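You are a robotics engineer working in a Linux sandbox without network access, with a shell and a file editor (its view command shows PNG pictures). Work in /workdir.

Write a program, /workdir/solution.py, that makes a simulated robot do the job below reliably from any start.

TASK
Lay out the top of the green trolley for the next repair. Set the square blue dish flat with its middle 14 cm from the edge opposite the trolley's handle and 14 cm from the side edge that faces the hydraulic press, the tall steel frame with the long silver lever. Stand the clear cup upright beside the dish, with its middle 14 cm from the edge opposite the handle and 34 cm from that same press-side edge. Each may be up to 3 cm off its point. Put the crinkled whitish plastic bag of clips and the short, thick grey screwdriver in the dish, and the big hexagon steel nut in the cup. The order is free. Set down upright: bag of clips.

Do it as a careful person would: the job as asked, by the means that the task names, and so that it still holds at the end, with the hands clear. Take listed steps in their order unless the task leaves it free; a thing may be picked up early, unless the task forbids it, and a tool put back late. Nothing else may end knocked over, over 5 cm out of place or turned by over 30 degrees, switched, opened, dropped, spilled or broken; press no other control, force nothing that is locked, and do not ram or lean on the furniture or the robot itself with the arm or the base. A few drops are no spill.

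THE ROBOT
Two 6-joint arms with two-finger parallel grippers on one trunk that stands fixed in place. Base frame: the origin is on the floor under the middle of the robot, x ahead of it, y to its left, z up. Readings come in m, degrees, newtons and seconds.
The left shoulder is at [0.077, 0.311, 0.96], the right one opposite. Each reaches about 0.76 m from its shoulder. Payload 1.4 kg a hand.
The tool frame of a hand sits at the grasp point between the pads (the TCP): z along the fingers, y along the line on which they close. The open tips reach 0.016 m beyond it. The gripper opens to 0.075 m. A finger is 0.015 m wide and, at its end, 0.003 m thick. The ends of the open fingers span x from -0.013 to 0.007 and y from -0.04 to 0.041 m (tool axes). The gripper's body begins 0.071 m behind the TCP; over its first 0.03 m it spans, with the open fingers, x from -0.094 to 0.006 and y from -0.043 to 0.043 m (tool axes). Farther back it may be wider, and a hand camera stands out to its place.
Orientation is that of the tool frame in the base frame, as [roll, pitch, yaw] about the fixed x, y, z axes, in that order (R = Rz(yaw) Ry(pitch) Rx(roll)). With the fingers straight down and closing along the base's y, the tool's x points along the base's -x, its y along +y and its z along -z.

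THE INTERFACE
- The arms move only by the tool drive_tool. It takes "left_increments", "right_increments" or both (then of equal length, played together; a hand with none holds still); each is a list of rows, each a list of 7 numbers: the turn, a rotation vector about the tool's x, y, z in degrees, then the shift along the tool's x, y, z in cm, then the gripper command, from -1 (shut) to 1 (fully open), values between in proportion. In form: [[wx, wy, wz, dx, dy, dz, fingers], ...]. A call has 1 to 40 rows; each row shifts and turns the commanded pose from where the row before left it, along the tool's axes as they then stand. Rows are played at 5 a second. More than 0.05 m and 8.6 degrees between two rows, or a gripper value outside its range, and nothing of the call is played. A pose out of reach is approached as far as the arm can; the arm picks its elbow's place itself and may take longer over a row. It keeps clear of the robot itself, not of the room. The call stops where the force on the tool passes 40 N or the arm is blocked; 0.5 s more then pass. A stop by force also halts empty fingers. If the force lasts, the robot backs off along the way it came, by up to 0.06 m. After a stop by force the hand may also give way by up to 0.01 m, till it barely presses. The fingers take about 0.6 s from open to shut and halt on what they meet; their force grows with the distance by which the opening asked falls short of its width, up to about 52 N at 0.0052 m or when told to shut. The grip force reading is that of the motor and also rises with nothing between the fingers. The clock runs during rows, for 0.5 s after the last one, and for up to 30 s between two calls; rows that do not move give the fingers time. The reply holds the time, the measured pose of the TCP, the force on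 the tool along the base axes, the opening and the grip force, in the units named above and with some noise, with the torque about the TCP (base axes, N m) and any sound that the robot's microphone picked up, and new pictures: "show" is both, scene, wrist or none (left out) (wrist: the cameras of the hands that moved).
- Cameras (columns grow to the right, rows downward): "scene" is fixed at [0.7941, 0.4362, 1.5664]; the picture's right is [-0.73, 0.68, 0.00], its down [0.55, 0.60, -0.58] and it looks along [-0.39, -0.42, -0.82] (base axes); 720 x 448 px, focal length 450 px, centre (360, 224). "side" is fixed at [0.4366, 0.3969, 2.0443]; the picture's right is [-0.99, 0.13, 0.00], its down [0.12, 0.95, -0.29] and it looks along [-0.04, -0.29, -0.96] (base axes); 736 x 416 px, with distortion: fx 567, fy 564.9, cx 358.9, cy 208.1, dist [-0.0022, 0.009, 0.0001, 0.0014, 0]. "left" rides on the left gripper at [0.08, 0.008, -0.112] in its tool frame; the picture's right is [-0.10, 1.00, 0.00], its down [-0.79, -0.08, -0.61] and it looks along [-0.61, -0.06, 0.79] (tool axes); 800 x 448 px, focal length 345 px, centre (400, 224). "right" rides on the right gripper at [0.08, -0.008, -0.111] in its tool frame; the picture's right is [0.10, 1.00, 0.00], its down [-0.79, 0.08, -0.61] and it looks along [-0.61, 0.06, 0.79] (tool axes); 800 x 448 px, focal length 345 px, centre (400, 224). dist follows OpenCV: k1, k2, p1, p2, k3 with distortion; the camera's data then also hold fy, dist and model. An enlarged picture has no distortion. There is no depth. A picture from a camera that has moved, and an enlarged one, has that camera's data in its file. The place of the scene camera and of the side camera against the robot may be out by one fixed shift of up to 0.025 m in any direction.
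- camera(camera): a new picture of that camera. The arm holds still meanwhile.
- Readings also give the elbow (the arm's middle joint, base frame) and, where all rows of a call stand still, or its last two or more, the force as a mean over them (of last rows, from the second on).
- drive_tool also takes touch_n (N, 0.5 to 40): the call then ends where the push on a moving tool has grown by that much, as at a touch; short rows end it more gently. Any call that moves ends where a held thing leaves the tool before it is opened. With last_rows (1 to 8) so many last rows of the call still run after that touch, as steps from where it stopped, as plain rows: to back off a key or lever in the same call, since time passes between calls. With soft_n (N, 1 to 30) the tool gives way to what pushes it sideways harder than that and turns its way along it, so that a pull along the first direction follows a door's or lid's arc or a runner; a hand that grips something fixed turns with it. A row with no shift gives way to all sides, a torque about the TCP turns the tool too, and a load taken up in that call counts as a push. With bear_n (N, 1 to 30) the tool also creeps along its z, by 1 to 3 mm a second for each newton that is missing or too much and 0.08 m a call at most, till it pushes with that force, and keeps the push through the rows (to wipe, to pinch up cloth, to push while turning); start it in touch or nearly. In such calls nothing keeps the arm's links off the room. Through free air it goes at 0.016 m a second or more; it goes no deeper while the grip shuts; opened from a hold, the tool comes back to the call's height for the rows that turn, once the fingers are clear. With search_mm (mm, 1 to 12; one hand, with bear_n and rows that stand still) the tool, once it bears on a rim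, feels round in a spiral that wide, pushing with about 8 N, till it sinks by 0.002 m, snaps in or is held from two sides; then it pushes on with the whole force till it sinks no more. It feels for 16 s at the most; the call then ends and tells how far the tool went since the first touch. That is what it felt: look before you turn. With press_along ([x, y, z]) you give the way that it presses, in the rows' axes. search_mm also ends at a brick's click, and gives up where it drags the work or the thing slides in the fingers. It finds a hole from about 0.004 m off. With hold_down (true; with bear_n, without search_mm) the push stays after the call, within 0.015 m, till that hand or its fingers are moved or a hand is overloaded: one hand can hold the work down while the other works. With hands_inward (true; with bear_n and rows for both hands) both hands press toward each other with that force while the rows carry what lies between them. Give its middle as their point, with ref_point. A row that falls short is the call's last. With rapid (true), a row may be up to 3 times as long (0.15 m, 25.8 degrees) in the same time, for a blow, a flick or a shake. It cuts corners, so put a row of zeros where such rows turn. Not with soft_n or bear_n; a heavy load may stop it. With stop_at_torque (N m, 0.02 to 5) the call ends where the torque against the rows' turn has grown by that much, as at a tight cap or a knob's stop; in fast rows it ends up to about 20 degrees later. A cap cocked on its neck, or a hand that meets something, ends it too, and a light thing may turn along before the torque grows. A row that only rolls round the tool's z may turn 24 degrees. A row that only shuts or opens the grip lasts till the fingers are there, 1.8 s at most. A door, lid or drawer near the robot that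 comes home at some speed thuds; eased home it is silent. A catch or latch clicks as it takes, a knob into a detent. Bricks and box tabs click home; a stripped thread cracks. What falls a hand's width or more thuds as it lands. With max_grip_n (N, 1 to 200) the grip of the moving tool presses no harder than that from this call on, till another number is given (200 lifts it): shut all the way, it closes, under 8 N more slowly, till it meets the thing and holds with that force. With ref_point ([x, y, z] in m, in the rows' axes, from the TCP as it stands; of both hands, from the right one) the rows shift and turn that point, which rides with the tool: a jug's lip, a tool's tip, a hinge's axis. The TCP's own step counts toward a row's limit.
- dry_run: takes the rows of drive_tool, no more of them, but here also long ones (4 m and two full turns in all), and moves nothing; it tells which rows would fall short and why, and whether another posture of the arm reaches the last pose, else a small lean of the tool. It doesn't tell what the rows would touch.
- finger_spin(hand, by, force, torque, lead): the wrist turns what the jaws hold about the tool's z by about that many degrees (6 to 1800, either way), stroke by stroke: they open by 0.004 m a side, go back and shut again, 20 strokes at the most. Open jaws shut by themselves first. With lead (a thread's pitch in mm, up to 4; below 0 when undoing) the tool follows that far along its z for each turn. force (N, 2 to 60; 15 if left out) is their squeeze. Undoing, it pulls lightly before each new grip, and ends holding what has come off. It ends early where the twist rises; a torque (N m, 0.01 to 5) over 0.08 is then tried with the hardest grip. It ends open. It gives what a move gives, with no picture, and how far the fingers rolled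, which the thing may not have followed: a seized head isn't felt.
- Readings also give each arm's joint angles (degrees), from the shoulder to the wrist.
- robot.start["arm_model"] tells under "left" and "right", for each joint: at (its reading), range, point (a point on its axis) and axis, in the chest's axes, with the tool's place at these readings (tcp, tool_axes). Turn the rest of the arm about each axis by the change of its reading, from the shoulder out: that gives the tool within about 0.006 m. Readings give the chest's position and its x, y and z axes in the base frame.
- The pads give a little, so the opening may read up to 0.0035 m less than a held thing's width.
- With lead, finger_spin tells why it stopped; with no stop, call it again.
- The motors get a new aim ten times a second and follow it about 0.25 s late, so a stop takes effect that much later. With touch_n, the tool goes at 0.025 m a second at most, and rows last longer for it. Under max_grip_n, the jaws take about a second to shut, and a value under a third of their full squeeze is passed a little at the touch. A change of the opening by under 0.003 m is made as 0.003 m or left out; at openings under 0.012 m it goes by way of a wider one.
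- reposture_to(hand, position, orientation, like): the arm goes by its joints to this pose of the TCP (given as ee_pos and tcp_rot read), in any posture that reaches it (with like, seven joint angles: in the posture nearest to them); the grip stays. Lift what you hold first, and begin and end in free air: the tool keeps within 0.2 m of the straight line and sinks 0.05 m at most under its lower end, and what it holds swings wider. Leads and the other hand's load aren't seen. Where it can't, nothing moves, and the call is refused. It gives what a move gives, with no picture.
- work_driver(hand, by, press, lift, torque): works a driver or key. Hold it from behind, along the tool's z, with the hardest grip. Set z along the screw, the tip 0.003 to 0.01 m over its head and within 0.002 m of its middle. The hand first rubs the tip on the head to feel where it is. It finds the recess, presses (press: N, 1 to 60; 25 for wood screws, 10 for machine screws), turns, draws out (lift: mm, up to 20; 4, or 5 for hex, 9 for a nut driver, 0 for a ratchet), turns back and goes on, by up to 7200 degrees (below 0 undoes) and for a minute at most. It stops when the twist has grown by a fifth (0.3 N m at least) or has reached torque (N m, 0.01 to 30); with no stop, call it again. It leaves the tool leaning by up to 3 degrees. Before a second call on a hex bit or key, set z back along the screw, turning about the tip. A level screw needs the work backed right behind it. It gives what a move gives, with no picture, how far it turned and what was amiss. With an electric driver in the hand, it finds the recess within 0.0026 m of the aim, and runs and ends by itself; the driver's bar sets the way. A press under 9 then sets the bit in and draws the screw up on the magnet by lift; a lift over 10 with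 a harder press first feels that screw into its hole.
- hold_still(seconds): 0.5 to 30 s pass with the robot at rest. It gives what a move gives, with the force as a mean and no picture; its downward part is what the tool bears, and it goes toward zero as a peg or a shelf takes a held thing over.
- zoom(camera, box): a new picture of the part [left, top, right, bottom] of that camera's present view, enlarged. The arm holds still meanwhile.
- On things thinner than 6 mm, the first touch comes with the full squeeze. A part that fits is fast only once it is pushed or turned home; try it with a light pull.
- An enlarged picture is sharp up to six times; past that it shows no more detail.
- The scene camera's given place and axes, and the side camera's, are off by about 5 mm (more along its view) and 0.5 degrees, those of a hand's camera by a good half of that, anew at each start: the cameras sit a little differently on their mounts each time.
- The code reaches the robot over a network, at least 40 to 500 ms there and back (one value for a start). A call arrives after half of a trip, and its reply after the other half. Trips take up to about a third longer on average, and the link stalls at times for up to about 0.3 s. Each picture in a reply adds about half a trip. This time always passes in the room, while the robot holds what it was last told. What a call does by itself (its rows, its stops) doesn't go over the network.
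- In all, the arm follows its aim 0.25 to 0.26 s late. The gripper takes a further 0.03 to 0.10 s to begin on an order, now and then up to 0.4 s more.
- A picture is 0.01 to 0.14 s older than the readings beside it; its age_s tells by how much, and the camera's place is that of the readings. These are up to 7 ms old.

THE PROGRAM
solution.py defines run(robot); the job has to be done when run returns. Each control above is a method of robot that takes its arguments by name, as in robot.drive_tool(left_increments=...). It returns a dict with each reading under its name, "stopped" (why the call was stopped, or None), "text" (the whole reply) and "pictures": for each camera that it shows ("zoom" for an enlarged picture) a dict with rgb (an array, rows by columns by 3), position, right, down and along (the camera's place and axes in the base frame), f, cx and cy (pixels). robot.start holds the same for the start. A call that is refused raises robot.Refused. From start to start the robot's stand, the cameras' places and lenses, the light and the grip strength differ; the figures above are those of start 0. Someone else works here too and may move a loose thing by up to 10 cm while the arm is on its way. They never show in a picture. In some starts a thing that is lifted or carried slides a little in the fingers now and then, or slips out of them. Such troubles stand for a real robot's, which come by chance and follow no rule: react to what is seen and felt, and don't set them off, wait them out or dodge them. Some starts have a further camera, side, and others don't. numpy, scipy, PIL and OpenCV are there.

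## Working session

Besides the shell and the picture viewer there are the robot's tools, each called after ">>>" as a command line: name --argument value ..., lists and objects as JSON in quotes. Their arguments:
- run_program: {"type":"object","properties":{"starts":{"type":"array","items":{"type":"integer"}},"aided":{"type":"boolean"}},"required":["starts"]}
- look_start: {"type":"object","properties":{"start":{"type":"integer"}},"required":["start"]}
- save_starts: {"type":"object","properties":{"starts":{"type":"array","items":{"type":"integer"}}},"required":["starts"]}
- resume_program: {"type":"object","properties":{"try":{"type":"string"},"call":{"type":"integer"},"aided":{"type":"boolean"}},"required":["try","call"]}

Start 0 reads:
clock: 0.0
left_ee_pos: [0.2606, 0.4626, 1.0144]
left_tcp_rot: [179.3, 0.1, -179.9]
left_contact_force: [-0.7, -0.2, 0.0]
left_wrist_torque: [0.02, 0.04, 0.01]
left_finger_gap: 0.0749
left_grip_force: 0.1
left_joint angles: [-33.3, 4.7, 0.0, 91.9, 83.0, 90.5, -33.2]
left_elbow: [0.0949, 0.323, 1.2231]
right_ee_pos: [0.3059, -0.1322, 1.0172]
right_tcp_rot: [179.4, 0.2, -179.9]
right_contact_force: [1.1, -0.1, 0.1]
right_wrist_torque: [-0.01, -0.01, -0.03]
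right_finger_gap: 0.0749
right_grip_force: 0.0
right_joint angles: [29.9, 14.1, 0.0, 80.2, 85.2, 89.6, 29.7]
right_elbow: [0.133, -0.258, 1.2158]
chest position: [-0.0, 0.0, 0.9601]
chest axes: [[1.0, 0.0, 0.0], [0.0, 1.0, 0.0], [0.0, 0.0, 1.0]]
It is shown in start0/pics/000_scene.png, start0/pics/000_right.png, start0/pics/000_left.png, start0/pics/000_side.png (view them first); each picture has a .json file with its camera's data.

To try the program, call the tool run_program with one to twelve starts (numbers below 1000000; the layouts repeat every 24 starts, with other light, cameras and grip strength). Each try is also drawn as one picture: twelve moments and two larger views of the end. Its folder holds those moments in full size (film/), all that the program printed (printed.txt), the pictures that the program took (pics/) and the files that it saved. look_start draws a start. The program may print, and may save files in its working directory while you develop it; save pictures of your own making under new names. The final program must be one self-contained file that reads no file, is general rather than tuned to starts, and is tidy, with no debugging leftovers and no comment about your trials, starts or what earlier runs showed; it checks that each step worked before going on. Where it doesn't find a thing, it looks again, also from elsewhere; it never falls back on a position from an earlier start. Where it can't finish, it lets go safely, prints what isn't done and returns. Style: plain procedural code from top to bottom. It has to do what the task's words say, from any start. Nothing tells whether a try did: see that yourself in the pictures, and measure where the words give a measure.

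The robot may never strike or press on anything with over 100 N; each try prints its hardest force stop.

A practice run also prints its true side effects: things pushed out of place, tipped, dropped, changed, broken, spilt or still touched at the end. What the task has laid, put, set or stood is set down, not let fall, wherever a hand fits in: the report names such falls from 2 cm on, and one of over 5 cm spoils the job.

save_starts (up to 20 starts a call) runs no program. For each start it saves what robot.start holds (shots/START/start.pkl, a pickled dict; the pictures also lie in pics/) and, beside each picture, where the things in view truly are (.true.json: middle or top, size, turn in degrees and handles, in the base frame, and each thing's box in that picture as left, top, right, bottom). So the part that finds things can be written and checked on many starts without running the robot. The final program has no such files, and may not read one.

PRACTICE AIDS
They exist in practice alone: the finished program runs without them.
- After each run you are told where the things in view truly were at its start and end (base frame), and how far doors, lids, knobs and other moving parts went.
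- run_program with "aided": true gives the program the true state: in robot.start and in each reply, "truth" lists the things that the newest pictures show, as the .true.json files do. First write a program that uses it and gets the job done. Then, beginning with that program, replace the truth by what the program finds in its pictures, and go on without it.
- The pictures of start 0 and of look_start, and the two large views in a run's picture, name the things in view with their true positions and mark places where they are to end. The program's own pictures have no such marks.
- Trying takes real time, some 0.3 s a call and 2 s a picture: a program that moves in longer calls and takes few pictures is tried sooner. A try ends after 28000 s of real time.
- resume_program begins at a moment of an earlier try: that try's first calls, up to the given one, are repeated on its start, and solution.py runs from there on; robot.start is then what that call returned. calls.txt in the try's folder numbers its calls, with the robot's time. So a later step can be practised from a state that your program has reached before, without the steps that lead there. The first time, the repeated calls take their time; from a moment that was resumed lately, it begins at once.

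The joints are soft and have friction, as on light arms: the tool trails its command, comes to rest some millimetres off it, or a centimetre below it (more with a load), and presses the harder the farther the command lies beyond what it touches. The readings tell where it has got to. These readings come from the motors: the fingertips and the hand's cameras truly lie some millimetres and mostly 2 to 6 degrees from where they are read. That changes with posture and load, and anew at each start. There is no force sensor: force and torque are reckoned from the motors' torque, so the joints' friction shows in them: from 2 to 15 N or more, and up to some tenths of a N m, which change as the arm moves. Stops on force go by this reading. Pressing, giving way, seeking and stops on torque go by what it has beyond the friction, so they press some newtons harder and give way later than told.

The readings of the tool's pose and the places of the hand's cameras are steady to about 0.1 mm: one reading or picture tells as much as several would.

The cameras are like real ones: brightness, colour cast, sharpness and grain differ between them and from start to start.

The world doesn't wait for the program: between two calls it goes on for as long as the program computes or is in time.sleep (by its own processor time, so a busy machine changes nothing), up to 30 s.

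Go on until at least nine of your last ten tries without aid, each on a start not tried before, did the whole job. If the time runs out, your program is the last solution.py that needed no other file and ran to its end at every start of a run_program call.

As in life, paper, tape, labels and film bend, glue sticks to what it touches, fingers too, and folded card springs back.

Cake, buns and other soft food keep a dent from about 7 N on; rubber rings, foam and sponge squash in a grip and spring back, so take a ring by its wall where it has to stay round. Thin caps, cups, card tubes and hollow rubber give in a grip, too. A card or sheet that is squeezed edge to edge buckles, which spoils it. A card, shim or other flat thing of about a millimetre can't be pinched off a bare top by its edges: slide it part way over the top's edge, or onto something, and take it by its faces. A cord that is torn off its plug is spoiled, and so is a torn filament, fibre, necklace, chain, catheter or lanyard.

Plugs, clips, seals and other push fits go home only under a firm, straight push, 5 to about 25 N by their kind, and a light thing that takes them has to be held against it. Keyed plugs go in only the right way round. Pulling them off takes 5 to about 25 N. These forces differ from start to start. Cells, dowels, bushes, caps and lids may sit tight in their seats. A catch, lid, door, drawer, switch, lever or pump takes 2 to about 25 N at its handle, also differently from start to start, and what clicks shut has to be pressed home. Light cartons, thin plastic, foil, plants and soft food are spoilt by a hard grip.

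```bash
cd /workdir; ls -laR . | head -50; cat start0/pics/*.json
```

```text
.:
total 16
drwxr-xr-x  4 agent agent 4096 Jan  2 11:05 .
drwxr-xr-x 22 root  root  4096 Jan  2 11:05 ..
drwxr-xr-x  2 agent agent 4096 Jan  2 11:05 pics
drwxr-xr-x  3 agent agent 4096 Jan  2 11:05 start0

./pics:
total 8
drwxr-xr-x 2 agent agent 4096 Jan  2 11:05 .
drwxr-xr-x 4 agent agent 4096 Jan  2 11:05 ..

./start0:
total 12
drwxr-xr-x 3 agent agent 4096 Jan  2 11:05 .
drwxr-xr-x 4 agent agent 4096 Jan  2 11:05 ..
drwxr-xr-x 2 agent agent 4096 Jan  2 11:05 pics

./start0/pics:
total 2064
drwxr-xr-x 2 agent agent   4096 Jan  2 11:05 .
drwxr-xr-x 3 agent agent   4096 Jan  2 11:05 ..
-rw-r--r-- 1 agent agent    199 Jan  1  1970 000_left.json
-rw-r--r-- 1 agent agent 519097 Jan  1  1970 000_left.png
-rw-r--r-- 1 agent agent    196 Jan  1  1970 000_right.json
-rw-r--r-- 1 agent agent 494346 Jan  1  1970 000_right.png
-rw-r--r-- 1 agent agent    194 Jan  1  1970 000_scene.json
-rw-r--r-- 1 agent agent 562048 Jan  1  1970 000_scene.png
-rw-r--r-- 1 agent agent    275 Jan  1  1970 000_side.json
-rw-r--r-- 1 agent agent 505783 Jan  1  1970 000_side.png
{"position": [0.1806, 0.4698, 1.1258], "right": [0.0958, 0.9953, 0.0116], "down": [0.7858, -0.0827, 0.6128], "along": [0.6109, -0.0496, -0.7902], "f": 345.4, "cx": 400.0, "cy": 224.0, "age_s": 0.031}{"position": [0.225, -0.1422, 1.1278], "right": [-0.0994, 0.995, 0.0097], "down": [0.7848, 0.0724, 0.6154], "along": [0.6117, 0.0688, -0.7881], "f": 345.4, "cx": 400.0, "cy": 224.0, "age_s": 0.05}{"position": [0.7941, 0.4362, 1.5664], "right": [-0.7346, 0.6785, 0.0], "down": [0.5542, 0.6, -0.577], "along": [-0.3915, -0.4238, -0.8167], "f": 450.0, "cx": 360.0, "cy": 224.0, "age_s": 0.069}{"position": [0.4366, 0.3969, 2.0443], "right": [-0.9919, 0.1268, 0.0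], "down": [0.1213, 0.9489, -0.2912], "along": [-0.0369, -0.2889, -0.9567], "f": 567.0, "cx": 358.9, "cy": 208.1, "fy": 564.9, "dist": [-0.0022, 0.009, 0.0001, 0.0014, 0], "model": "radial", "age_s": 0.079}
```

View /workdir/start0/pics/000_scene.png

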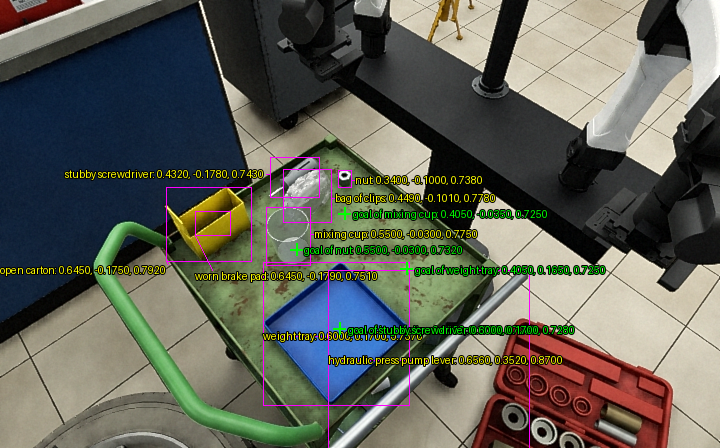

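View /workdir/start0/pics/000_side.png

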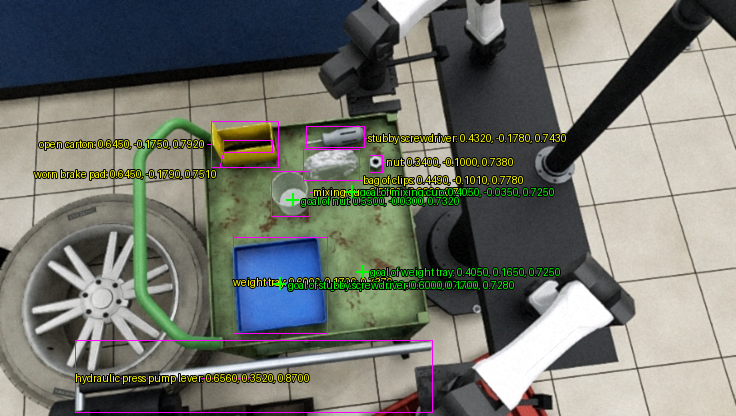

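View /workdir/start0/pics/000_left.png

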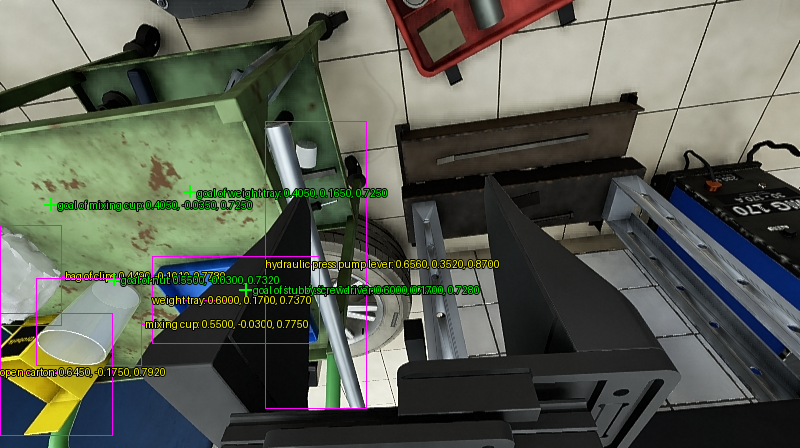

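View /workdir/start0/pics/000_right.png

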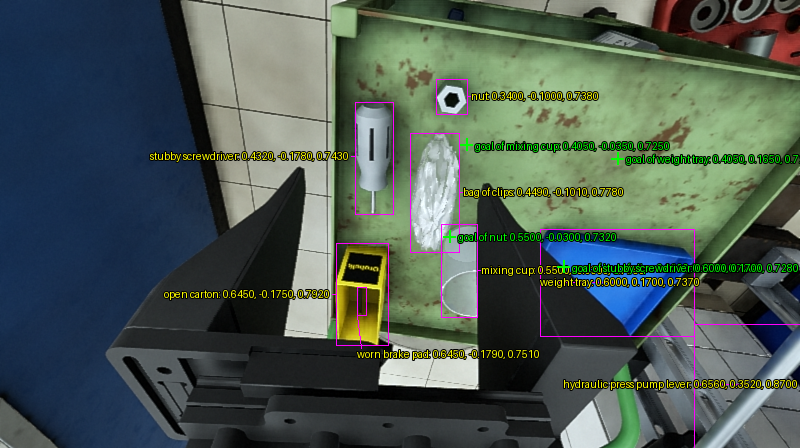

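>>> save_starts --starts '[0,1,2,3,4,5,6,7,8,9,10,11,12,13,14,15,16,17,18,19]'

```text
shots/0: start.pkl, pics/000_scene.true.json, pics/000_right.true.json, pics/000_left.true.json, pics/000_side.true.json
shots/1: start.pkl, pics/000_scene.true.json, pics/000_right.true.json, pics/000_left.true.json, pics/000_side.true.json
shots/2: start.pkl, pics/000_scene.true.json, pics/000_right.true.json, pics/000_left.true.json, pics/000_side.true.json
shots/3: start.pkl, pics/000_scene.true.json, pics/000_right.true.json, pics/000_left.true.json, pics/000_side.true.json
shots/4: start.pkl, pics/000_scene.true.json, pics/000_right.true.json, pics/000_left.true.json, pics/000_side.true.json
shots/5: start.pkl, pics/000_scene.true.json, pics/000_right.true.json, pics/000_left.true.json, pics/000_side.true.json
shots/6: start.pkl, pics/000_scene.true.json, pics/000_right.true.json, pics/000_left.true.json, pics/000_side.true.json
shots/7: start.pkl, pics/000_scene.true.json, pics/000_right.true.json, pics/000_left.true.json, pics/000_side.true.json
shots/8: start.pkl, pics/000_scene.true.json, pics/000_right.true.json, pics/000_left.true.json, pics/000_side.true.json
shots/9: start.pkl, pics/000_scene.true.json, pics/000_right.true.json, pics/000_left.true.json, pics/000_side.true.json
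shots/10: start.pkl, pics/000_scene.true.json, pics/000_right.true.json, pics/000_left.true.json, pics/000_side.true.json
shots/11: start.pkl, pics/000_scene.true.json, pics/000_right.true.json, pics/000_left.true.json, pics/000_side.true.json
shots/12: start.pkl, pics/000_scene.true.json, pics/000_right.true.json, pics/000_left.true.json, pics/000_side.true.json
shots/13: start.pkl, pics/000_scene.true.json, pics/000_right.true.json, pics/000_left.true.json, pics/000_side.true.json
shots/14: start.pkl, pics/000_scene.true.json, pics/000_right.true.json, pics/000_left.true.json, pics/000_side.true.json
shots/15: start.pkl, pics/000_scene.true.json, pics/000_right.true.json, pics/000_left.true.json, pics/000_side.true.json
shots/16: start.pkl, pics/000_scene.true.json, pics/000_right.true.json, pics/000_left.true.json, pics/000_side.true.json
shots/17: start.pkl, pics/000_scene.true.json, pics/000_right.true.json, pics/000_left.true.json, pics/000_side.true.json
shots/18: start.pkl, pics/000_scene.true.json, pics/000_right.true.json, pics/000_left.true.json, pics/000_side.true.json
shots/19: start.pkl, pics/000_scene.true.json, pics/000_right.true.json, pics/000_left.true.json, pics/000_side.true.json
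```

>>> save_starts --starts '[20,21,22,23,24,25,26,27,28,29,30,31,32,33,34,35,36,37,38,39]'

```text
shots/20: start.pkl, pics/000_scene.true.json, pics/000_right.true.json, pics/000_left.true.json, pics/000_side.true.json
shots/21: start.pkl, pics/000_scene.true.json, pics/000_right.true.json, pics/000_left.true.json, pics/000_side.true.json
shots/22: start.pkl, pics/000_scene.true.json, pics/000_right.true.json, pics/000_left.true.json, pics/000_side.true.json
shots/23: start.pkl, pics/000_scene.true.json, pics/000_right.true.json, pics/000_left.true.json, pics/000_side.true.json
shots/24: start.pkl, pics/000_scene.true.json, pics/000_right.true.json, pics/000_left.true.json, pics/000_side.true.json
shots/25: start.pkl, pics/000_scene.true.json, pics/000_right.true.json, pics/000_left.true.json, pics/000_side.true.json
shots/26: start.pkl, pics/000_scene.true.json, pics/000_right.true.json, pics/000_left.true.json, pics/000_side.true.json
shots/27: start.pkl, pics/000_scene.true.json, pics/000_right.true.json, pics/000_left.true.json, pics/000_side.true.json
shots/28: start.pkl, pics/000_scene.true.json, pics/000_right.true.json, pics/000_left.true.json, pics/000_side.true.json
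shots/29: start.pkl, pics/000_scene.true.json, pics/000_right.true.json, pics/000_left.true.json, pics/000_side.true.json
shots/30: start.pkl, pics/000_scene.true.json, pics/000_right.true.json, pics/000_left.true.json, pics/000_side.true.json
shots/31: start.pkl, pics/000_scene.true.json, pics/000_right.true.json, pics/000_left.true.json, pics/000_side.true.json
shots/32: start.pkl, pics/000_scene.true.json, pics/000_right.true.json, pics/000_left.true.json, pics/000_side.true.json
shots/33: start.pkl, pics/000_scene.true.json, pics/000_right.true.json, pics/000_left.true.json, pics/000_side.true.json
shots/34: start.pkl, pics/000_scene.true.json, pics/000_right.true.json, pics/000_left.true.json, pics/000_side.true.json
shots/35: start.pkl, pics/000_scene.true.json, pics/000_right.true.json, pics/000_left.true.json, pics/000_side.true.json
shots/36: start.pkl, pics/000_scene.true.json, pics/000_right.true.json, pics/000_left.true.json, pics/000_side.true.json
shots/37: start.pkl, pics/000_scene.true.json, pics/000_right.true.json, pics/000_left.true.json, pics/000_side.true.json
shots/38: start.pkl, pics/000_scene.true.json, pics/000_right.true.json, pics/000_left.true.json, pics/000_side.true.json
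shots/39: start.pkl, pics/000_scene.true.json, pics/000_right.true.json, pics/000_left.true.json, pics/000_side.true.json
```

```bash
cd /workdir; ls shots/0 shots/0/pics; cat shots/0/pics/000_scene.true.json; echo; python3 -c "
import pickle
s=pickle.load(open('shots/0/start.pkl','rb'))
for k,v in s.items():
    if k=='pictures':
        for c,p in v.items(): print(c,{a:(b if a!='rgb' else b.shape) for a,b in p.items()})
    else: print(k,repr(v))
"; nproc; free -g; python3 -c "import cv2,scipy,numpy;print(cv2.__version__,scipy.__version__,numpy.__version__)"; pip list 2>/dev/null
```

```text
shots/0:
pics
start.pkl

shots/0/pics:
000_left.json
000_left.png
000_left.true.json
000_right.json
000_right.png
000_right.true.json
000_scene.json
000_scene.png
000_scene.true.json
000_side.json
000_side.png
000_side.true.json
{"time_s": 0.0, "things": [{"name": "weight tray", "centre": [0.6, 0.17, 0.737], "size": [0.2, 0.2, 0.025], "yaw": 0.0, "tilt": 0, "foot_top_z": [0.725, 0.75], "box": [263, 262, 409, 405]}, {"name": "tool trolley top tray", "top": [0.515, 0.035, 0.725], "size": [0.44, 0.48], "yaw": 0.0}, {"name": "bag of clips", "centre": [0.449, -0.101, 0.778], "size": [0.051, 0.136, 0.105], "yaw": 90.0, "tilt": 0, "foot_top_z": [0.725, 0.83], "box": [283, 169, 331, 222]}, {"name": "weight tray", "top": [0.6, 0.17, 0.728], "size": [0.184, 0.184], "yaw": 0.0}, {"name": "mixing cup", "centre": [0.55, -0.03, 0.775], "size": [0.084, 0.082, 0.1], "yaw": 0.0, "tilt": 0, "foot_top_z": [0.725, 0.825], "box": [266, 207, 310, 265]}, {"name": "nut", "centre": [0.34, -0.1, 0.738], "size": [0.033, 0.029, 0.027], "yaw": 0.0, "tilt": 0, "foot_top_z": [0.725, 0.752], "box": [338, 170, 351, 187]}, {"name": "stubby screwdriver", "centre": [0.432, -0.178, 0.743], "size": [0.145, 0.042, 0.036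], "yaw": 4.0, "tilt": 0, "foot_top_z": [0.725, 0.761], "box": [270, 157, 319, 197]}, {"name": "open carton", "centre": [0.645, -0.175, 0.792], "size": [0.13, 0.062, 0.135], "yaw": 2.0, "tilt": 0, "foot_top_z": [0.725, 0.86], "box": [166, 187, 251, 261]}, {"name": "worn brake pad", "centre": [0.645, -0.179, 0.751], "size": [0.124, 0.045, 0.008], "yaw": 2.0, "tilt": 90, "foot_top_z": [0.729, 0.774], "box": [195, 211, 230, 235]}, {"name": "hydraulic press pump lever", "centre": [0.656, 0.352, 0.87], "handles": [[0.375, 0.352, 0.82]], "moves": "turns", "axis": [0.0, -1.0, 0.0], "pivot": [0.965, 0.352, 0.925], "now": -0.0, "shut_open": [0.0, 20.0], "box": [328, 270, 529, 448]}]}
stopped None
text 'clock: 0.0\nleft_ee_pos: [0.2606, 0.4626, 1.0144]\nleft_tcp_rot: [179.3, 0.1, -179.9]\nleft_contact_force: [-0.7, -0.2, 0.0]\nleft_wrist_torque: [0.02, 0.04, 0.01]\nleft_finger_gap: 0.0749\nleft_grip_force: 0.1\nleft_joint angles: [-33.3, 4.7, 0.0, 91.9, 83.0, 90.5, -33.2]\nleft_elbow: [0.0949, 0.323, 1.2231]\nright_ee_pos: [0.3059, -0.1322, 1.0172]\nright_tcp_rot: [179.4, 0.2, -179.9]\nright_contact_force: [1.1, -0.1, 0.1]\nright_wrist_torque: [-0.01, -0.01, -0.03]\nright_finger_gap: 0.0749\nright_grip_force: 0.0\nright_joint angles: [29.9, 14.1, 0.0, 80.2, 85.2, 89.6, 29.7]\nright_elbow: [0.133, -0.258, 1.2158]\nchest position: [-0.0, 0.0, 0.9601]\nchest axes: [[1.0, 0.0, 0.0], [0.0, 1.0, 0.0], [0.0, 0.0, 1.0]]'
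clock 0.0
left_ee_pos [0.2606, 0.4626, 1.0144]
left_tcp_rot [179.3, 0.1, -179.9]
left_contact_force [-0.7, -0.2, 0.0]
left_wrist_torque [0.02, 0.04, 0.01]
left_finger_gap 0.0749
left_grip_force 0.1
left_joint angles [-33.3, 4.7, 0.0, 91.9, 83.0, 90.5, -33.2]
left_elbow [0.0949, 0.323, 1.2231]
right_ee_pos [0.3059, -0.1322, 1.0172]
right_tcp_rot [179.4, 0.2, -179.9]
right_contact_force [1.1, -0.1, 0.1]
right_wrist_torque [-0.01, -0.01, -0.03]
right_finger_gap 0.0749
right_grip_force 0.0
right_joint angles [29.9, 14.1, 0.0, 80.2, 85.2, 89.6, 29.7]
right_elbow [0.133, -0.258, 1.2158]
chest position [-0.0, 0.0, 0.9601]
chest axes [[1.0, 0.0, 0.0], [0.0, 1.0, 0.0], [0.0, 0.0, 1.0]]
scene {'position': array([0.7941, 0.4362, 1.5664]), 'right': array([-0.7346,  0.6785,  0.    ]), 'down': array([ 0.5542,  0.6   , -0.577 ]), 'along': array([-0.3915, -0.4238, -0.8167]), 'f': 450.0, 'cx': 360.0, 'cy': 224.0, 'age_s': 0.069, 'rgb': (448, 720, 3)}
right {'position': array([ 0.225 , -0.1422,  1.1278]), 'right': array([-0.0994,  0.995 ,  0.0097]), 'down': array([0.7848, 0.0724, 0.6154]), 'along': array([ 0.6117,  0.0688, -0.7881]), 'f': 345.4, 'cx': 400.0, 'cy': 224.0, 'age_s': 0.05, 'rgb': (448, 800, 3)}
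left {'position': array([0.1806, 0.4698, 1.1258]), 'right': array([0.0958, 0.9953, 0.0116]), 'down': array([ 0.7858, -0.0827,  0.6128]), 'along': array([ 0.6109, -0.0496, -0.7902]), 'f': 345.4, 'cx': 400.0, 'cy': 224.0, 'age_s': 0.031, 'rgb': (448, 800, 3)}
side {'position': array([0.4366, 0.3969, 2.0443]), 'right': array([-0.9919,  0.1268,  0.    ]), 'down': array([ 0.1213,  0.9489, -0.2912]), 'along': array([-0.0369, -0.2889, -0.9567]), 'f': 567.0, 'cx': 358.9, 'cy': 208.1, 'fy': 564.9, 'dist': array([-0.0022,  0.009 ,  0.0001,  0.0014,  0.    ]), 'model': 'radial', 'age_s': 0.079, 'rgb': (416, 736, 3)}
arm_model {'left': {'at': [-33.34, 4.68, 0.0, 91.86, 82.98, 90.5, -33.2], 'range': [[-148.0, 173.0], [-88.0, 118.0], [0.0, 0.0], [2.0, 175.0], [-88.0, 88.0], [2.0, 178.0], [-118.0, 118.0]], 'point': [[0.06, 0.3, -0.0409], [0.0767, 0.311, 0.0], [0.0767, 0.311, 0.0], [0.0947, 0.3228, 0.2631], [0.3038, 0.4604, 0.2948], [0.3373, 0.4824, 0.2211], [0.3044, 0.4611, 0.1855]], 'axis': [[0.0, 0.0, -1.0], [-0.5496, 0.8354, 0.0], [0.0, 0.0, 0.0], [-0.5496, 0.8354, 0.0], [-0.5496, 0.8354, 0.0], [0.8354, 0.5496, 0.0083], [-0.0022, -0.0118, 0.9999]], 'slides': [False, False, False, False, False, False, False], 'tcp': [0.2607, 0.4626, 0.0544], 'tool_axes': [[-1.0, -0.0024, -0.0022], [-0.0024, 0.9999, 0.0118], [0.0022, 0.0118, -0.9999]]}, 'right': {'at': [29.85, 14.09, 0.0, 80.25, 85.19, 89.55, 29.72], 'range': [[-148.0, 173.0], [-88.0, 118.0], [0.0, 0.0], [2.0, 175.0], [-88.0, 88.0], [2.0, 178.0], [-118.0, 118.0]], 'point': [[0.06, -0.3, -0.0409], [0.0773, -0.29, 0.0], [0.0773, -0.29, 0.0], [0.1331, -0.258, 0.2561], [0.3489, -0.1342, 0.2974], [0.3837, -0.1142, 0.2237], [0.3495, -0.1335, 0.1881]], 'axis': [[0.0, 0.0, 1.0], [-0.4978, 0.8673, 0.0], [0.0, 0.0, 0.0], [-0.4978, 0.8673, 0.0],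 [-0.4978, 0.8673, 0.0], [-0.8673, -0.4977, -0.0084], [0.0034, 0.0109, -0.9999]], 'slides': [False, False, False, False, False, False, False], 'tcp': [0.306, -0.1322, 0.057], 'tool_axes': [[-1.0, -0.0023, -0.0035], [-0.0024, 0.9999, 0.0109], [0.0034, 0.0109, -0.9999]]}}
2
               total        used        free      shared  buff/cache   available
Mem:               3           0           3           0           0           3
Swap:              0           0           0
4.12.0 1.16.1 2.3.5
```

```bash
cd /workdir; python3 --version; python3 -c "
import json,pickle,glob
for i in range(40):
    s=pickle.load(open(f'shots/{i}/start.pkl','rb'))
    T={}
    for f in glob.glob(f'shots/{i}/pics/*.true.json'):
        for t in json.load(open(f))['things']:
            T[(t['name'],'top' in t)]=t
    print(i,list(s['pictures']),s['left_ee_pos'],s['right_ee_pos'],s['pictures']['scene']['position'],s['pictures']['scene']['f'])
    for k,t in sorted(T.items()):
        if k==('weight tray',True): continue
        print('    ',t['name'],t.get('centre',t.get('top')),t.get('size'),t.get('yaw'),t.get('tilt'),t.get('handles',''),t.get('pivot',''))
" | head -260
```

```text
Python 3.13.15
0 ['scene', 'right', 'left', 'side'] [0.2606, 0.4626, 1.0144] [0.3059, -0.1322, 1.0172] [0.7941 0.4362 1.5664] 450.0
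     bag of clips [0.449, -0.101, 0.778] [0.051, 0.136, 0.105] 90.0 0  
     hydraulic press pump lever [0.656, 0.352, 0.87] None None None [[0.375, 0.352, 0.82]] [0.965, 0.352, 0.925]
     mixing cup [0.55, -0.03, 0.775] [0.084, 0.082, 0.1] 0.0 0  
     nut [0.34, -0.1, 0.738] [0.033, 0.029, 0.027] 0.0 0  
     open carton [0.645, -0.175, 0.792] [0.13, 0.062, 0.135] 2.0 0  
     stubby screwdriver [0.432, -0.178, 0.743] [0.145, 0.042, 0.036] 4.0 0  
     tool trolley top tray [0.515, 0.035, 0.725] [0.44, 0.48] 0.0 None  
     weight tray [0.6, 0.17, 0.737] [0.2, 0.2, 0.025] 0.0 0  
     worn brake pad [0.645, -0.179, 0.751] [0.124, 0.045, 0.008] 2.0 90  
1 ['scene', 'right', 'left', 'side'] [0.2765, 0.4423, 1.0145] [0.2974, -0.1544, 1.0201] [0.984  0.0577 1.5519] 436.4
     bag of clips [0.499, -0.151, 0.778] [0.051, 0.136, 0.105] 90.0 0  
     mixing cup [0.6, -0.08, 0.775] [0.084, 0.082, 0.1] 0.0 0  
     nut [0.39, -0.15, 0.738] [0.033, 0.029, 0.027] 0.0 0  
     stubby screwdriver [0.482, -0.228, 0.743] [0.145, 0.042, 0.036] 4.0 0  
     tool trolley top tray [0.565, -0.015, 0.725] [0.44, 0.48] 0.0 None  
     weight tray [0.65, 0.12, 0.737] [0.2, 0.2, 0.025] 0.0 0  
2 ['scene', 'right', 'left', 'side'] [0.2767, 0.4418, 1.0141] [0.2874, -0.1674, 1.0161] [1.0754 0.0536 1.3819] 539.0
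     bag of clips [0.449, -0.151, 0.778] [0.051, 0.136, 0.105] 90.0 0  
     hydraulic press pump lever [0.656, 0.302, 0.87] None None None [[0.375, 0.302, 0.82]] [0.965, 0.302, 0.925]
     mixing cup [0.55, -0.08, 0.775] [0.084, 0.082, 0.1] 0.0 0  
     nut [0.34, -0.15, 0.738] [0.033, 0.029, 0.027] 0.0 0  
     open carton [0.645, -0.225, 0.792] [0.13, 0.062, 0.135] 2.0 0  
     stubby screwdriver [0.432, -0.228, 0.743] [0.145, 0.042, 0.036] 4.0 0  
     tool trolley top tray [0.515, -0.015, 0.725] [0.44, 0.48] 0.0 None  
     weight tray [0.6, 0.12, 0.737] [0.2, 0.2, 0.025] 0.0 0  
3 ['scene', 'right', 'left', 'side'] [0.2637, 0.4657, 1.0159] [0.2567, -0.0928, 1.0159] [0.9861 0.0395 1.4901] 525.6
     bag of clips [0.449, -0.101, 0.778] [0.051, 0.136, 0.105] 90.0 0  
     hydraulic press pump lever [0.656, 0.352, 0.87] None None None [[0.375, 0.352, 0.82]] [0.965, 0.352, 0.925]
     mixing cup [0.55, -0.03, 0.775] [0.084, 0.082, 0.1] 0.0 0  
     nut [0.34, -0.1, 0.738] [0.033, 0.029, 0.027] 0.0 0  
     stubby screwdriver [0.432, -0.178, 0.743] [0.145, 0.042, 0.036] 4.0 0  
     tool trolley top tray [0.515, 0.035, 0.725] [0.44, 0.48] 0.0 None  
     weight tray [0.6, 0.17, 0.737] [0.2, 0.2, 0.025] 0.0 0  
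4 ['scene', 'right', 'left', 'side'] [0.2767, 0.4438, 1.0155] [0.3006, -0.1425, 1.0164] [1.0488 0.1011 1.4912] 470.3
     bag of clips [0.499, -0.151, 0.778] [0.051, 0.136, 0.105] 90.0 0  
     mixing cup [0.6, -0.08, 0.775] [0.084, 0.082, 0.1] 0.0 0  
     nut [0.39, -0.15, 0.738] [0.033, 0.029, 0.027] 0.0 0  
     stubby screwdriver [0.482, -0.228, 0.743] [0.145, 0.042, 0.036] 4.0 0  
     tool trolley top tray [0.565, -0.015, 0.725] [0.44, 0.48] 0.0 None  
     weight tray [0.65, 0.12, 0.737] [0.2, 0.2, 0.025] 0.0 0  
5 ['scene', 'right', 'left', 'side'] [0.2777, 0.4429, 1.0144] [0.2973, -0.1483, 1.0159] [1.0279 0.0298 1.439 ] 489.2
     bag of clips [0.449, -0.151, 0.778] [0.051, 0.136, 0.105] 90.0 0  
     hydraulic press pump lever [0.656, 0.302, 0.87] None None None [[0.375, 0.302, 0.82]] [0.965, 0.302, 0.925]
     mixing cup [0.55, -0.08, 0.775] [0.084, 0.082, 0.1] 0.0 0  
     nut [0.34, -0.15, 0.738] [0.033, 0.029, 0.027] 0.0 0  
     open carton [0.645, -0.225, 0.792] [0.13, 0.062, 0.135] 2.0 0  
     stubby screwdriver [0.432, -0.228, 0.743] [0.145, 0.042, 0.036] 4.0 0  
     tool trolley top tray [0.515, -0.015, 0.725] [0.44, 0.48] 0.0 None  
     weight tray [0.6, 0.12, 0.737] [0.2, 0.2, 0.025] 0.0 0  
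     worn brake pad [0.645, -0.229, 0.751] [0.124, 0.045, 0.008] 2.0 90  
6 ['scene', 'right', 'left', 'side'] [0.2619, 0.4665, 1.0155] [0.2946, -0.155, 1.0167] [0.6633 0.7388 1.4017] 502.3
     bag of clips [0.449, -0.101, 0.778] [0.051, 0.136, 0.105] 90.0 0  
     hydraulic press pump lever [0.656, 0.352, 0.87] None None None [[0.375, 0.352, 0.82]] [0.965, 0.352, 0.925]
     mixing cup [0.55, -0.03, 0.775] [0.084, 0.082, 0.1] 0.0 0  
     nut [0.34, -0.1, 0.738] [0.033, 0.029, 0.027] 0.0 0  
     open carton [0.645, -0.175, 0.792] [0.13, 0.062, 0.135] 2.0 0  
     stubby screwdriver [0.432, -0.178, 0.743] [0.145, 0.042, 0.036] 4.0 0  
     tool trolley top tray [0.515, 0.035, 0.725] [0.44, 0.48] 0.0 None  
     weight tray [0.6, 0.17, 0.737] [0.2, 0.2, 0.025] 0.0 0  
     worn brake pad [0.645, -0.179, 0.751] [0.124, 0.045, 0.008] 2.0 90  
7 ['scene', 'right', 'left', 'side'] [0.2754, 0.4438, 1.0151] [0.3002, -0.1468, 1.0162] [0.7436 0.5323 1.5438] 479.6
     bag of clips [0.499, -0.151, 0.778] [0.051, 0.136, 0.105] 90.0 0  
     mixing cup [0.6, -0.08, 0.775] [0.084, 0.082, 0.1] 0.0 0  
     nut [0.39, -0.15, 0.738] [0.033, 0.029, 0.027] 0.0 0  
     stubby screwdriver [0.482, -0.228, 0.743] [0.145, 0.042, 0.036] 4.0 0  
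     tool trolley top tray [0.565, -0.015, 0.725] [0.44, 0.48] 0.0 None  
     weight tray [0.65, 0.12, 0.737] [0.2, 0.2, 0.025] 0.0 0  
8 ['scene', 'right', 'left', 'side'] [0.2769, 0.4427, 1.0145] [0.2856, -0.1742, 1.0165] [ 0.9135 -0.2628  1.4433] 615.4
     bag of clips [0.449, -0.151, 0.778] [0.051, 0.136, 0.105] 90.0 0  
     hydraulic press pump lever [0.656, 0.302, 0.87] None None None [[0.375, 0.302, 0.82]] [0.965, 0.302, 0.925]
     mixing cup [0.55, -0.08, 0.775] [0.084, 0.082, 0.1] 0.0 0  
     nut [0.34, -0.15, 0.738] [0.033, 0.029, 0.027] 0.0 0  
     open carton [0.645, -0.225, 0.792] [0.13, 0.062, 0.135] 2.0 0  
     stubby screwdriver [0.432, -0.228, 0.743] [0.145, 0.042, 0.036] 4.0 0  
     tool trolley top tray [0.515, -0.015, 0.725] [0.44, 0.48] 0.0 None  
     weight tray [0.6, 0.12, 0.737] [0.2, 0.2, 0.025] 0.0 0  
     worn brake pad [0.645, -0.229, 0.751] [0.124, 0.045, 0.008] 2.0 90  
9 ['scene', 'right', 'left', 'side'] [0.2601, 0.4626, 1.0143] [0.2945, -0.1534, 1.0156] [0.493  0.682  1.5069] 574.9
     bag of clips [0.449, -0.101, 0.778] [0.051, 0.136, 0.105] 90.0 0  
     hydraulic press pump lever [0.656, 0.352, 0.87] None None None [[0.375, 0.352, 0.82]] [0.965, 0.352, 0.925]
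     mixing cup [0.55, -0.03, 0.775] [0.084, 0.082, 0.1] 0.0 0  
     nut [0.34, -0.1, 0.738] [0.033, 0.029, 0.027] 0.0 0  
     open carton [0.645, -0.175, 0.792] [0.13, 0.062, 0.135] 2.0 0  
     stubby screwdriver [0.432, -0.178, 0.743] [0.145, 0.042, 0.036] 4.0 0  
     tool trolley top tray [0.515, 0.035, 0.725] [0.44, 0.48] 0.0 None  
     weight tray [0.6, 0.17, 0.737] [0.2, 0.2, 0.025] 0.0 0  
     worn brake pad [0.645, -0.179, 0.751] [0.124, 0.045, 0.008] 2.0 90  
10 ['scene', 'right', 'left', 'side'] [0.2757, 0.4445, 1.0126] [0.2849, -0.1714, 1.0161] [0.8983 0.3535 1.5565] 457.8
     bag of clips [0.499, -0.151, 0.778] [0.051, 0.136, 0.105] 90.0 0  
     mixing cup [0.6, -0.08, 0.775] [0.084, 0.082, 0.1] 0.0 0  
     nut [0.39, -0.15, 0.738] [0.033, 0.029, 0.027] 0.0 0  
     stubby screwdriver [0.482, -0.228, 0.743] [0.145, 0.042, 0.036] 4.0 0  
     tool trolley top tray [0.565, -0.015, 0.725] [0.44, 0.48] 0.0 None  
     weight tray [0.65, 0.12, 0.737] [0.2, 0.2, 0.025] 0.0 0  
11 ['scene', 'right', 'left', 'side'] [0.2783, 0.4419, 1.0146] [0.2847, -0.173, 1.016] [ 0.7217 -0.3347  1.5251] 615.4
     bag of clips [0.449, -0.151, 0.778] [0.051, 0.136, 0.105] 90.0 0  
     hydraulic press pump lever [0.656, 0.302, 0.87] None None None [[0.375, 0.302, 0.82]] [0.965, 0.302, 0.925]
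     mixing cup [0.55, -0.08, 0.775] [0.084, 0.082, 0.1] 0.0 0  
     nut [0.34, -0.15, 0.738] [0.033, 0.029, 0.027] 0.0 0  
     stubby screwdriver [0.432, -0.228, 0.743] [0.145, 0.042, 0.036] 4.0 0  
     tool trolley top tray [0.515, -0.015, 0.725] [0.44, 0.48] 0.0 None  
     weight tray [0.6, 0.12, 0.737] [0.2, 0.2, 0.025] 0.0 0  
12 ['scene', 'right', 'left', 'side'] [0.2763, 0.4426, 1.0153] [0.2813, -0.1776, 1.016] [0.6206 0.5733 1.557 ] 538.9
     bag of clips [0.499, -0.151, 0.778] [0.051, 0.136, 0.105] 90.0 0  
     mixing cup [0.6, -0.08, 0.775] [0.084, 0.082, 0.1] 0.0 0  
     nut [0.39, -0.15, 0.738] [0.033, 0.029, 0.027] 0.0 0  
     stubby screwdriver [0.482, -0.228, 0.743] [0.145, 0.042, 0.036] 4.0 0  
     tool trolley top tray [0.565, -0.015, 0.725] [0.44, 0.48] 0.0 None  
     weight tray [0.65, 0.12, 0.737] [0.2, 0.2, 0.025] 0.0 0  
13 ['scene', 'right', 'left', 'side'] [0.2767, 0.4422, 1.0146] [0.3025, -0.1501, 1.0204] [0.8962 0.2572 1.5439] 442.7
     bag of clips [0.449, -0.151, 0.778] [0.051, 0.136, 0.105] 90.0 0  
     hydraulic press pump lever [0.656, 0.302, 0.87] None None None [[0.375, 0.302, 0.82]] [0.965, 0.302, 0.925]
     mixing cup [0.55, -0.08, 0.775] [0.084, 0.082, 0.1] 0.0 0  
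     nut [0.34, -0.15, 0.738] [0.033, 0.029, 0.027] 0.0 0  
     open carton [0.645, -0.225, 0.792] [0.13, 0.062, 0.135] 2.0 0  
     stubby screwdriver [0.432, -0.228, 0.743] [0.145, 0.042, 0.036] 4.0 0  
     tool trolley top tray [0.515, -0.015, 0.725] [0.44, 0.48] 0.0 None  
     weight tray [0.6, 0.12, 0.737] [0.2, 0.2, 0.025] 0.0 0  
     worn brake pad [0.645, -0.229, 0.751] [0.124, 0.045, 0.008] 2.0 90  
14 ['scene', 'right', 'left', 'side'] [0.2754, 0.444, 1.014] [0.3025, -0.1432, 1.0168] [1.1615 0.0629 1.3518] 572.1
     bag of clips [0.499, -0.151, 0.778] [0.051, 0.136, 0.105] 90.0 0  
     mixing cup [0.6, -0.08, 0.775] [0.084, 0.082, 0.1] 0.0 0  
     nut [0.39, -0.15, 0.738] [0.033, 0.029, 0.027] 0.0 0  
     stubby screwdriver [0.482, -0.228, 0.743] [0.145, 0.042, 0.036] 4.0 0  
     tool trolley top tray [0.565, -0.015, 0.725] [0.44, 0.48] 0.0 None  
     weight tray [0.65, 0.12, 0.737] [0.2, 0.2, 0.025] 0.0 0  
15 ['scene', 'right', 'left', 'side'] [0.277, 0.4422, 1.0146] [0.297, -0.1501, 1.0163] [1.0921 0.1312 1.3612] 532.5
     bag of clips [0.449, -0.151, 0.778] [0.051, 0.136, 0.105] 90.0 0  
     hydraulic press pump lever [0.656, 0.302, 0.87] None None None [[0.375, 0.302, 0.82]] [0.965, 0.302, 0.925]
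     mixing cup [0.55, -0.08, 0.775] [0.084, 0.082, 0.1] 0.0 0  
     nut [0.34, -0.15, 0.738] [0.033, 0.029, 0.027] 0.0 0  
     open carton [0.645, -0.225, 0.792] [0.13, 0.062, 0.135] 2.0 0  
     stubby screwdriver [0.432, -0.228, 0.743] [0.145, 0.042, 0.036] 4.0 0  
     tool trolley top tray [0.515, -0.015, 0.725] [0.44, 0.48] 0.0 None  
     weight tray [0.6, 0.12, 0.737] [0.2, 0.2, 0.025] 0.0 0  
     worn brake pad [0.645, -0.229, 0.751] [0.124, 0.045, 0.008] 2.0 90  
16 ['scene', 'right', 'left', 'side'] [0.2773, 0.4419, 1.0152] [0.2936, -0.1572, 1.0165] [1.0951 0.1306 1.3568] 534.2
     bag of clips [0.449, -0.151, 0.778] [0.051, 0.136, 0.105] 90.0 0  
     hydraulic press pump lever [0.656, 0.302, 0.87] None None None [[0.375, 0.302, 0.82]] [0.965, 0.302, 0.925]
     mixing cup [0.55, -0.08, 0.775] [0.084, 0.082, 0.1] 0.0 0  
     nut [0.34, -0.15, 0.738] [0.033, 0.029, 0.027] 0.0 0  
     open carton [0.645, -0.225, 0.792] [0.13, 0.062, 0.135] 2.0 0  
     stubby screwdriver [0.432, -0.228, 0.743] [0.145, 0.042, 0.036] 4.0 0  
     tool trolley top tray [0.515, -0.015, 0.725] [0.44, 0.48] 0.0 None  
     weight tray [0.6, 0.12, 0.737] [0.2, 0.2, 0.025] 0.0 0  
     worn brake pad [0.645, -0.229, 0.751] [0.124, 0.045, 0.008] 2.0 90  
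17 ['scene', 'right', 'left', 'side'] [0.2773, 0.4423, 1.0135] [0.3023, -0.1428, 1.0164] [ 1.0421 -0.0109  1.4182] 505.3
     bag of clips [0.449, -0.151, 0.778] [0.051, 0.136, 0.105] 90.0 0  
     hydraulic press pump lever [0.656, 0.302, 0.87] None None None [[0.375, 0.302, 0.82]] [0.965, 0.302, 0.925]
     mixing cup [0.55, -0.08, 0.775] [0.084, 0.082, 0.1] 0.0 0  
     nut [0.34, -0.15, 0.738] [0.033, 0.029, 0.027] 0.0 0  
     open carton [0.645, -0.225, 0.792] [0.13, 0.062, 0.135] 2.0 0  
     stubby screwdriver [0.432, -0.228, 0.743] [0.145, 0.042, 0.036] 4.0 0  
     tool trolley top tray [0.515, -0.015, 0.725] [0.44, 0.48] 0.0 None  
     weight tray [0.6, 0.12, 0.737] [0.2, 0.2, 0.025] 0.0 0  
     worn brake pad [0.645, -0.229, 0.751] [0.124, 0.045, 0.008] 2.0 90  
18 ['scene', 'right', 'left', 'side'] [0.2772, 0.442, 1.0142] [0.2846, -0.1752, 1.0161] [0.6575 0.5174 1.5562] 480.4
     bag of clips [0.449, -0.151, 0.778] [0.051, 0.136, 0.105] 90.0 0  
     hydraulic press pump lever [0.656, 0.302, 0.87] None None None [[0.375, 0.302, 0.82]] [0.965, 0.302, 0.925]
     mixing cup [0.55, -0.08, 0.775] [0.084, 0.082, 0.1] 0.0 0  
     nut [0.34, -0.15, 0.738] [0.033, 0.029, 0.027] 0.0 0  
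     open carton [0.645, -0.225, 0.792] [0.13, 0.062, 0.135] 2.0 0  
     stubby screwdriver [0.432, -0.228, 0.743] [0.145, 0.042, 0.036] 4.0 0  
     tool trolley top tray [0.515, -0.015, 0.725] [0.44, 0.48] 0.0 None  
     weight tray [0.6, 0.12, 0.737] [0.2, 0.2, 0.025] 0.0 0  
19 ['scene', 'right', 'left', 'side'] [0.2766, 0.4423, 1.0143] [0.3042, -0.1372, 1.0172] [1.1171 0.1443 1.3142] 500.2
     bag of clips [0.449, -0.151, 0.778] [0.051, 0.136, 0.105] 90.0 0  
     hydraulic press pump lever [0.656, 0.302, 0.87] None None None [[0.375, 0.302, 0.82]] [0.965, 0.302, 0.925]
     mixing cup [0.55, -0.08, 0.775] [0.084, 0.082, 0.1] 0.0 0  
     nut [0.34, -0.15, 0.738] [0.033, 0.029, 0.027] 0.0 0  
     open carton [0.645, -0.225, 0.792] [0.13, 0.062, 0.135] 2.0 0  
     stubby screwdriver [0.432, -0.228, 0.743] [0.145, 0.042, 0.036] 4.0 0  
     tool trolley top tray [0.515, -0.015, 0.725] [0.44, 0.48] 0.0 None  
     weight tray [0.6, 0.12, 0.737] [0.2, 0.2, 0.025] 0.0 0  
     worn brake pad [0.645, -0.229, 0.751] [0.124, 0.045, 0.008] 2.0 90  
20 ['scene', 'right', 'left', 'side'] [0.278, 0.4432, 1.0148] [0.2985, -0.1559, 1.0198] [0.7236 0.4855 1.5496] 482.4
     bag of clips [0.449, -0.151, 0.778] [0.051, 0.136, 0.105] 90.0 0  
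     hydraulic press pump lever [0.656, 0.302, 0.87] None None None [[0.375, 0.302, 0.82]] [0.965, 0.302, 0.925]
     mixing cup [0.55, -0.08, 0.775] [0.084, 0.082, 0.1] 0.0 0  
     nut [0.34, -0.15, 0.738] [0.033, 0.029, 0.027] 0.0 0  
     open carton [0.645, -0.225, 0.792] [0.13, 0.062, 0.135] 2.0 0  
     stubby screwdriver [0.432, -0.228, 0.743] [0.145, 0.042, 0.036] 4.0 0  
     tool trolley top tray [0.515, -0.015, 0.725] [0.44, 0.48] 0.0 None  
     weight tray [0.6, 0.12, 0.737] [0.2, 0.2, 0.025] 0.0 0  
     worn brake pad [0.645, -0.229, 0.751] [0.124, 0.045, 0.008] 2.0 90  
21 ['scene', 'right', 'left', 'side'] [0.278, 0.4429, 1.0142] [0.2771, -0.1857, 1.0162] [0.4232 0.5957 1.5456] 591.0
     bag of clips [0.449, -0.151, 0.778] [0.051, 0.136, 0.105] 90.0 0  
     hydraulic press pump lever [0.656, 0.302, 0.87] None None None [[0.375, 0.302, 0.82]] [0.965, 0.302, 0.925]
     mixing cup [0.55, -0.08, 0.775] [0.084, 0.082, 0.1] 0.0 0  
     nut [0.34, -0.15, 0.738] [0.033, 0.029, 0.027] 0.0 0  
     stubby screwdriver [0.432, -0.228, 0.743] [0.145, 0.042, 0.036] 4.0 0  
     tool trolley top tray [0.515, -0.015, 0.725] [0.44, 0.48] 0.0 None  
     weight tray [0.6, 0.12, 0.737] [0.2, 0.2, 0.025] 0.0 0  
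22 ['scene', 'right', 'left', 'side'] [0.2768, 0.4423, 1.0145] [0.2902, -0.1658, 1.016] [0.1799 0.5118 1.5627] 437.7
     bag of clips [0.449, -0.151, 0.778] [0.051, 0.136, 0.105] 90.0 0  
     hydraulic press pump lever [0.656, 0.302, 0.87] None None None [[0.375, 0.302, 0.82]] [0.965, 0.302, 0.925]
     mixing cup [0.55, -0.08, 0.775] [0.084, 0.082, 0.1] 0.0 0  
     nut [0.34, -0.15, 0.738] [0.033, 0.029, 0.027] 0.0 0  
     open carton [0.645, -0.225, 0.792] [0.13, 0.062, 0.135] 2.0 0  
     stubby screwdriver [0.432, -0.228, 0.743] [0.145, 0.042, 0.036] 4.0 0  
     tool trolley top tray [0.515, -0.015, 0.725] [0.44, 0.48] 0.0 None  
     weight tray [0.6, 0.12, 0.737] [0.2, 0.2, 0.025] 0.0 0  
     worn brake pad [0.645, -0.229, 0.751] [0.124, 0.045, 0.008] 2.0 90  
23 ['scene', 'right', 'left', 'side'] [0.2777, 0.4425, 1.0154] [0.2839, -0.173, 1.0161] [0.9807 0.1142 1.4906] 429.9
     bag of clips [0.449, -0.151, 0.778] [0.051, 0.136, 0.105] 90.0 0  
     hydraulic press pump lever [0.656, 0.302, 0.87] None None None [[0.375, 0.302, 0.82]] [0.965, 0.302, 0.925]
     mixing cup [0.55, -0.08, 0.775] [0.084, 0.082, 0.1] 0.0 0  
     nut [0.34, -0.15, 0.738] [0.033, 0.029, 0.027] 0.0 0  
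     open carton [0.645, -0.225, 0.792] [0.13, 0.062, 0.135] 2.0 0  
     stubby screwdriver [0.432, -0.228, 0.743] [0.145, 0.042, 0.036] 4.0 0  
     tool trolley top tray [0.515, -0.015, 0.725] [0.44, 0.48] 0.0 None  
     weight tray [0.6, 0.12, 0.737] [0.2, 0.2, 0.025] 0.0 0  
24 ['scene', 'right', 'left', 'side'] [0.2607, 0.4625, 1.0147] [0.2518, -0.1044, 1.0165] [0.4333 0.6476 1.5443] 588.4
     bag of clips [0.449, -0.101, 0.778] [0.051, 0.136, 0.105] 90.0 0  
     hydraulic press pump lever [0.656, 0.352, 0.87] None None None [[0.375, 0.352, 0.82]] [0.965, 0.352, 0.925]
     mixing cup [0.55, -0.03, 0.775] [0.084, 0.082, 0.1] 0.0 0  
     nut [0.34, -0.1, 0.738] [0.033, 0.029, 0.027] 0.0 0  
     stubby screwdriver [0.432, -0.178, 0.743] [0.145, 0.042, 0.036] 4.0 0  
     tool trolley top tray [0.515, 0.035, 0.725] [0.44, 0.48] 0.0 None  
     weight tray [0.6, 0.17, 0.737] [0.2, 0.2, 0.025] 0.0 0  
25 ['scene', 'right', 'left', 'side'] [0.2766, 0.4429, 1.016] [0.2774, -0.1811, 1.0164] [1.0854 0.0253 1.4547] 497.1
     bag of clips [0.499, -0.151, 0.778] [0.051, 0.136, 0.105] 90.0 0  
     mixing cup [0.6, -0.08, 0.775] [0.084, 0.082, 0.1] 0.0 0  
     nut [0.39, -0.15, 0.738] [0.033, 0.029, 0.027] 0.0 0  
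     stubby screwdriver [0.482, -0.228, 0.743] [0.145, 0.042, 0.036] 4.0 0  
     tool trolley top tray [0.565, -0.015, 0.725] [0.44, 0.48] 0.0 None  
     weight tray [0.65, 0.12, 0.737] [0.2, 0.2, 0.025] 0.0 0  
26 ['scene', 'right', 'left', 'side'] [0.2774, 0.4427, 1.0136] [0.2993, -0.1551, 1.0198] [ 0.9754 -0.3582  1.293 ] 615.4
     bag of clips [0.449, -0.151, 0.778] [0.051, 0.136, 0.105] 90.0 0  
     hydraulic press pump lever [0.656, 0.302, 0.87] None None None [[0.375, 0.302, 0.82]] [0.965, 0.302, 0.925]
     mixing cup [0.55, -0.08, 0.775] [0.084, 0.082, 0.1] 0.0 0  
     nut [0.34, -0.15, 0.738] [0.033, 0.029, 0.027] 0.0 0  
     open carton [0.645, -0.225, 0.792] [0.13, 0.062, 0.135] 2.0 0  
     stubby screwdriver [0.432, -0.228, 0.743] [0.145, 0.042, 0.036] 4.0 0  
     tool trolley top tray [0.515, -0.015, 0.725] [0.44, 0.48] 0.0 None  
     weight tray [0.6, 0.12, 0.737] [0.2, 0.2, 0.025] 0.0 0  
     worn brake pad [0.645, -0.229, 0.751] [0.124, 0.045, 0.008] 2.0 90  
27 ['scene', 'right', 'left', 'side'] [0.2626, 0.466, 1.0157] [0.3011, -0.1415, 1.0164] [ 0.8204 -0.5806  1.7469] 615.4
     bag of clips [0.449, -0.101, 0.778] [0.051, 0.136, 0.105] 90.0 0  
     hydraulic press pump lever [0.656, 0.352, 0.87] None None None [[0.375, 0.352, 0.82]] [0.965, 0.352, 0.925]
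     mixing cup [0.55, -0.03, 0.775] [0.084, 0.082, 0.1] 0.0 0  
     nut [0.34, -0.1, 0.738] [0.033, 0.029, 0.027] 0.0 0  
     open carton [0.645, -0.175, 0.792] [0.13, 0.062, 0.135] 2.0 0  
     stubby screwdriver [0.432, -0.178, 0.743] [0.145, 0.042, 0.036] 4.0 0  
     tool trolley top tray [0.515, 0.035, 0.725] [0.44, 0.48] 0.0 None  
     weight tray [0.6, 0.17, 0.737] [0.2, 0.2, 0.025] 0.0 0  
     worn brake pad [0.645, -0.179, 0.751] [0.124, 0.045, 0.008] 2.0 90  
28 ['scene', 'right', 'left', 'side'] [0.2757, 0.4427, 1.0151] [0.3025, -0.1384, 1.0165] [0.6972 0.6642 1.461 ] 488.6
     bag of clips [0.499, -0.151, 0.778] [0.051, 0.136, 0.105] 90.0 0  
     mixing cup [0.6, -0.08, 0.775] [0.084, 0.082, 0.1] 0.0 0  
     nut [0.39, -0.15, 0.738] [0.033, 0.029, 0.027] 0.0 0  
     stubby screwdriver [0.482, -0.228, 0.743] [0.145, 0.042, 0.036] 4.0 0  
     tool trolley top tray [0.565, -0.015, 0.725] [0.44, 0.48] 0.0 None  
     weight tray [0.65, 0.12, 0.737] [0.2, 0.2, 0.025] 0.0 0  
29 ['scene', 'right', 'left', 'side'] [0.2772, 0.4419, 1.0148] [0.2792, -0.1799, 1.0157] [ 0.8263 -0.1969  1.5443] 615.4
     bag of clips [0.449, -0.151, 0.778] [0.051, 0.136, 0.105] 90.0 0  
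     hydraulic press pump lever [0.656, 0.302, 0.87] None None None [[0.375, 0.302, 0.82]] [0.965, 0.302, 0.925]
     mixing cup [0.55, -0.08, 0.775] [0.084, 0.082, 0.1] 0.0 0  
     nut [0.34, -0.15, 0.738] [0.033, 0.029, 0.027] 0.0 0  Exception ignored on flushing sys.stdout:
BrokenPipeError: [Errno 32] Broken pipe
```

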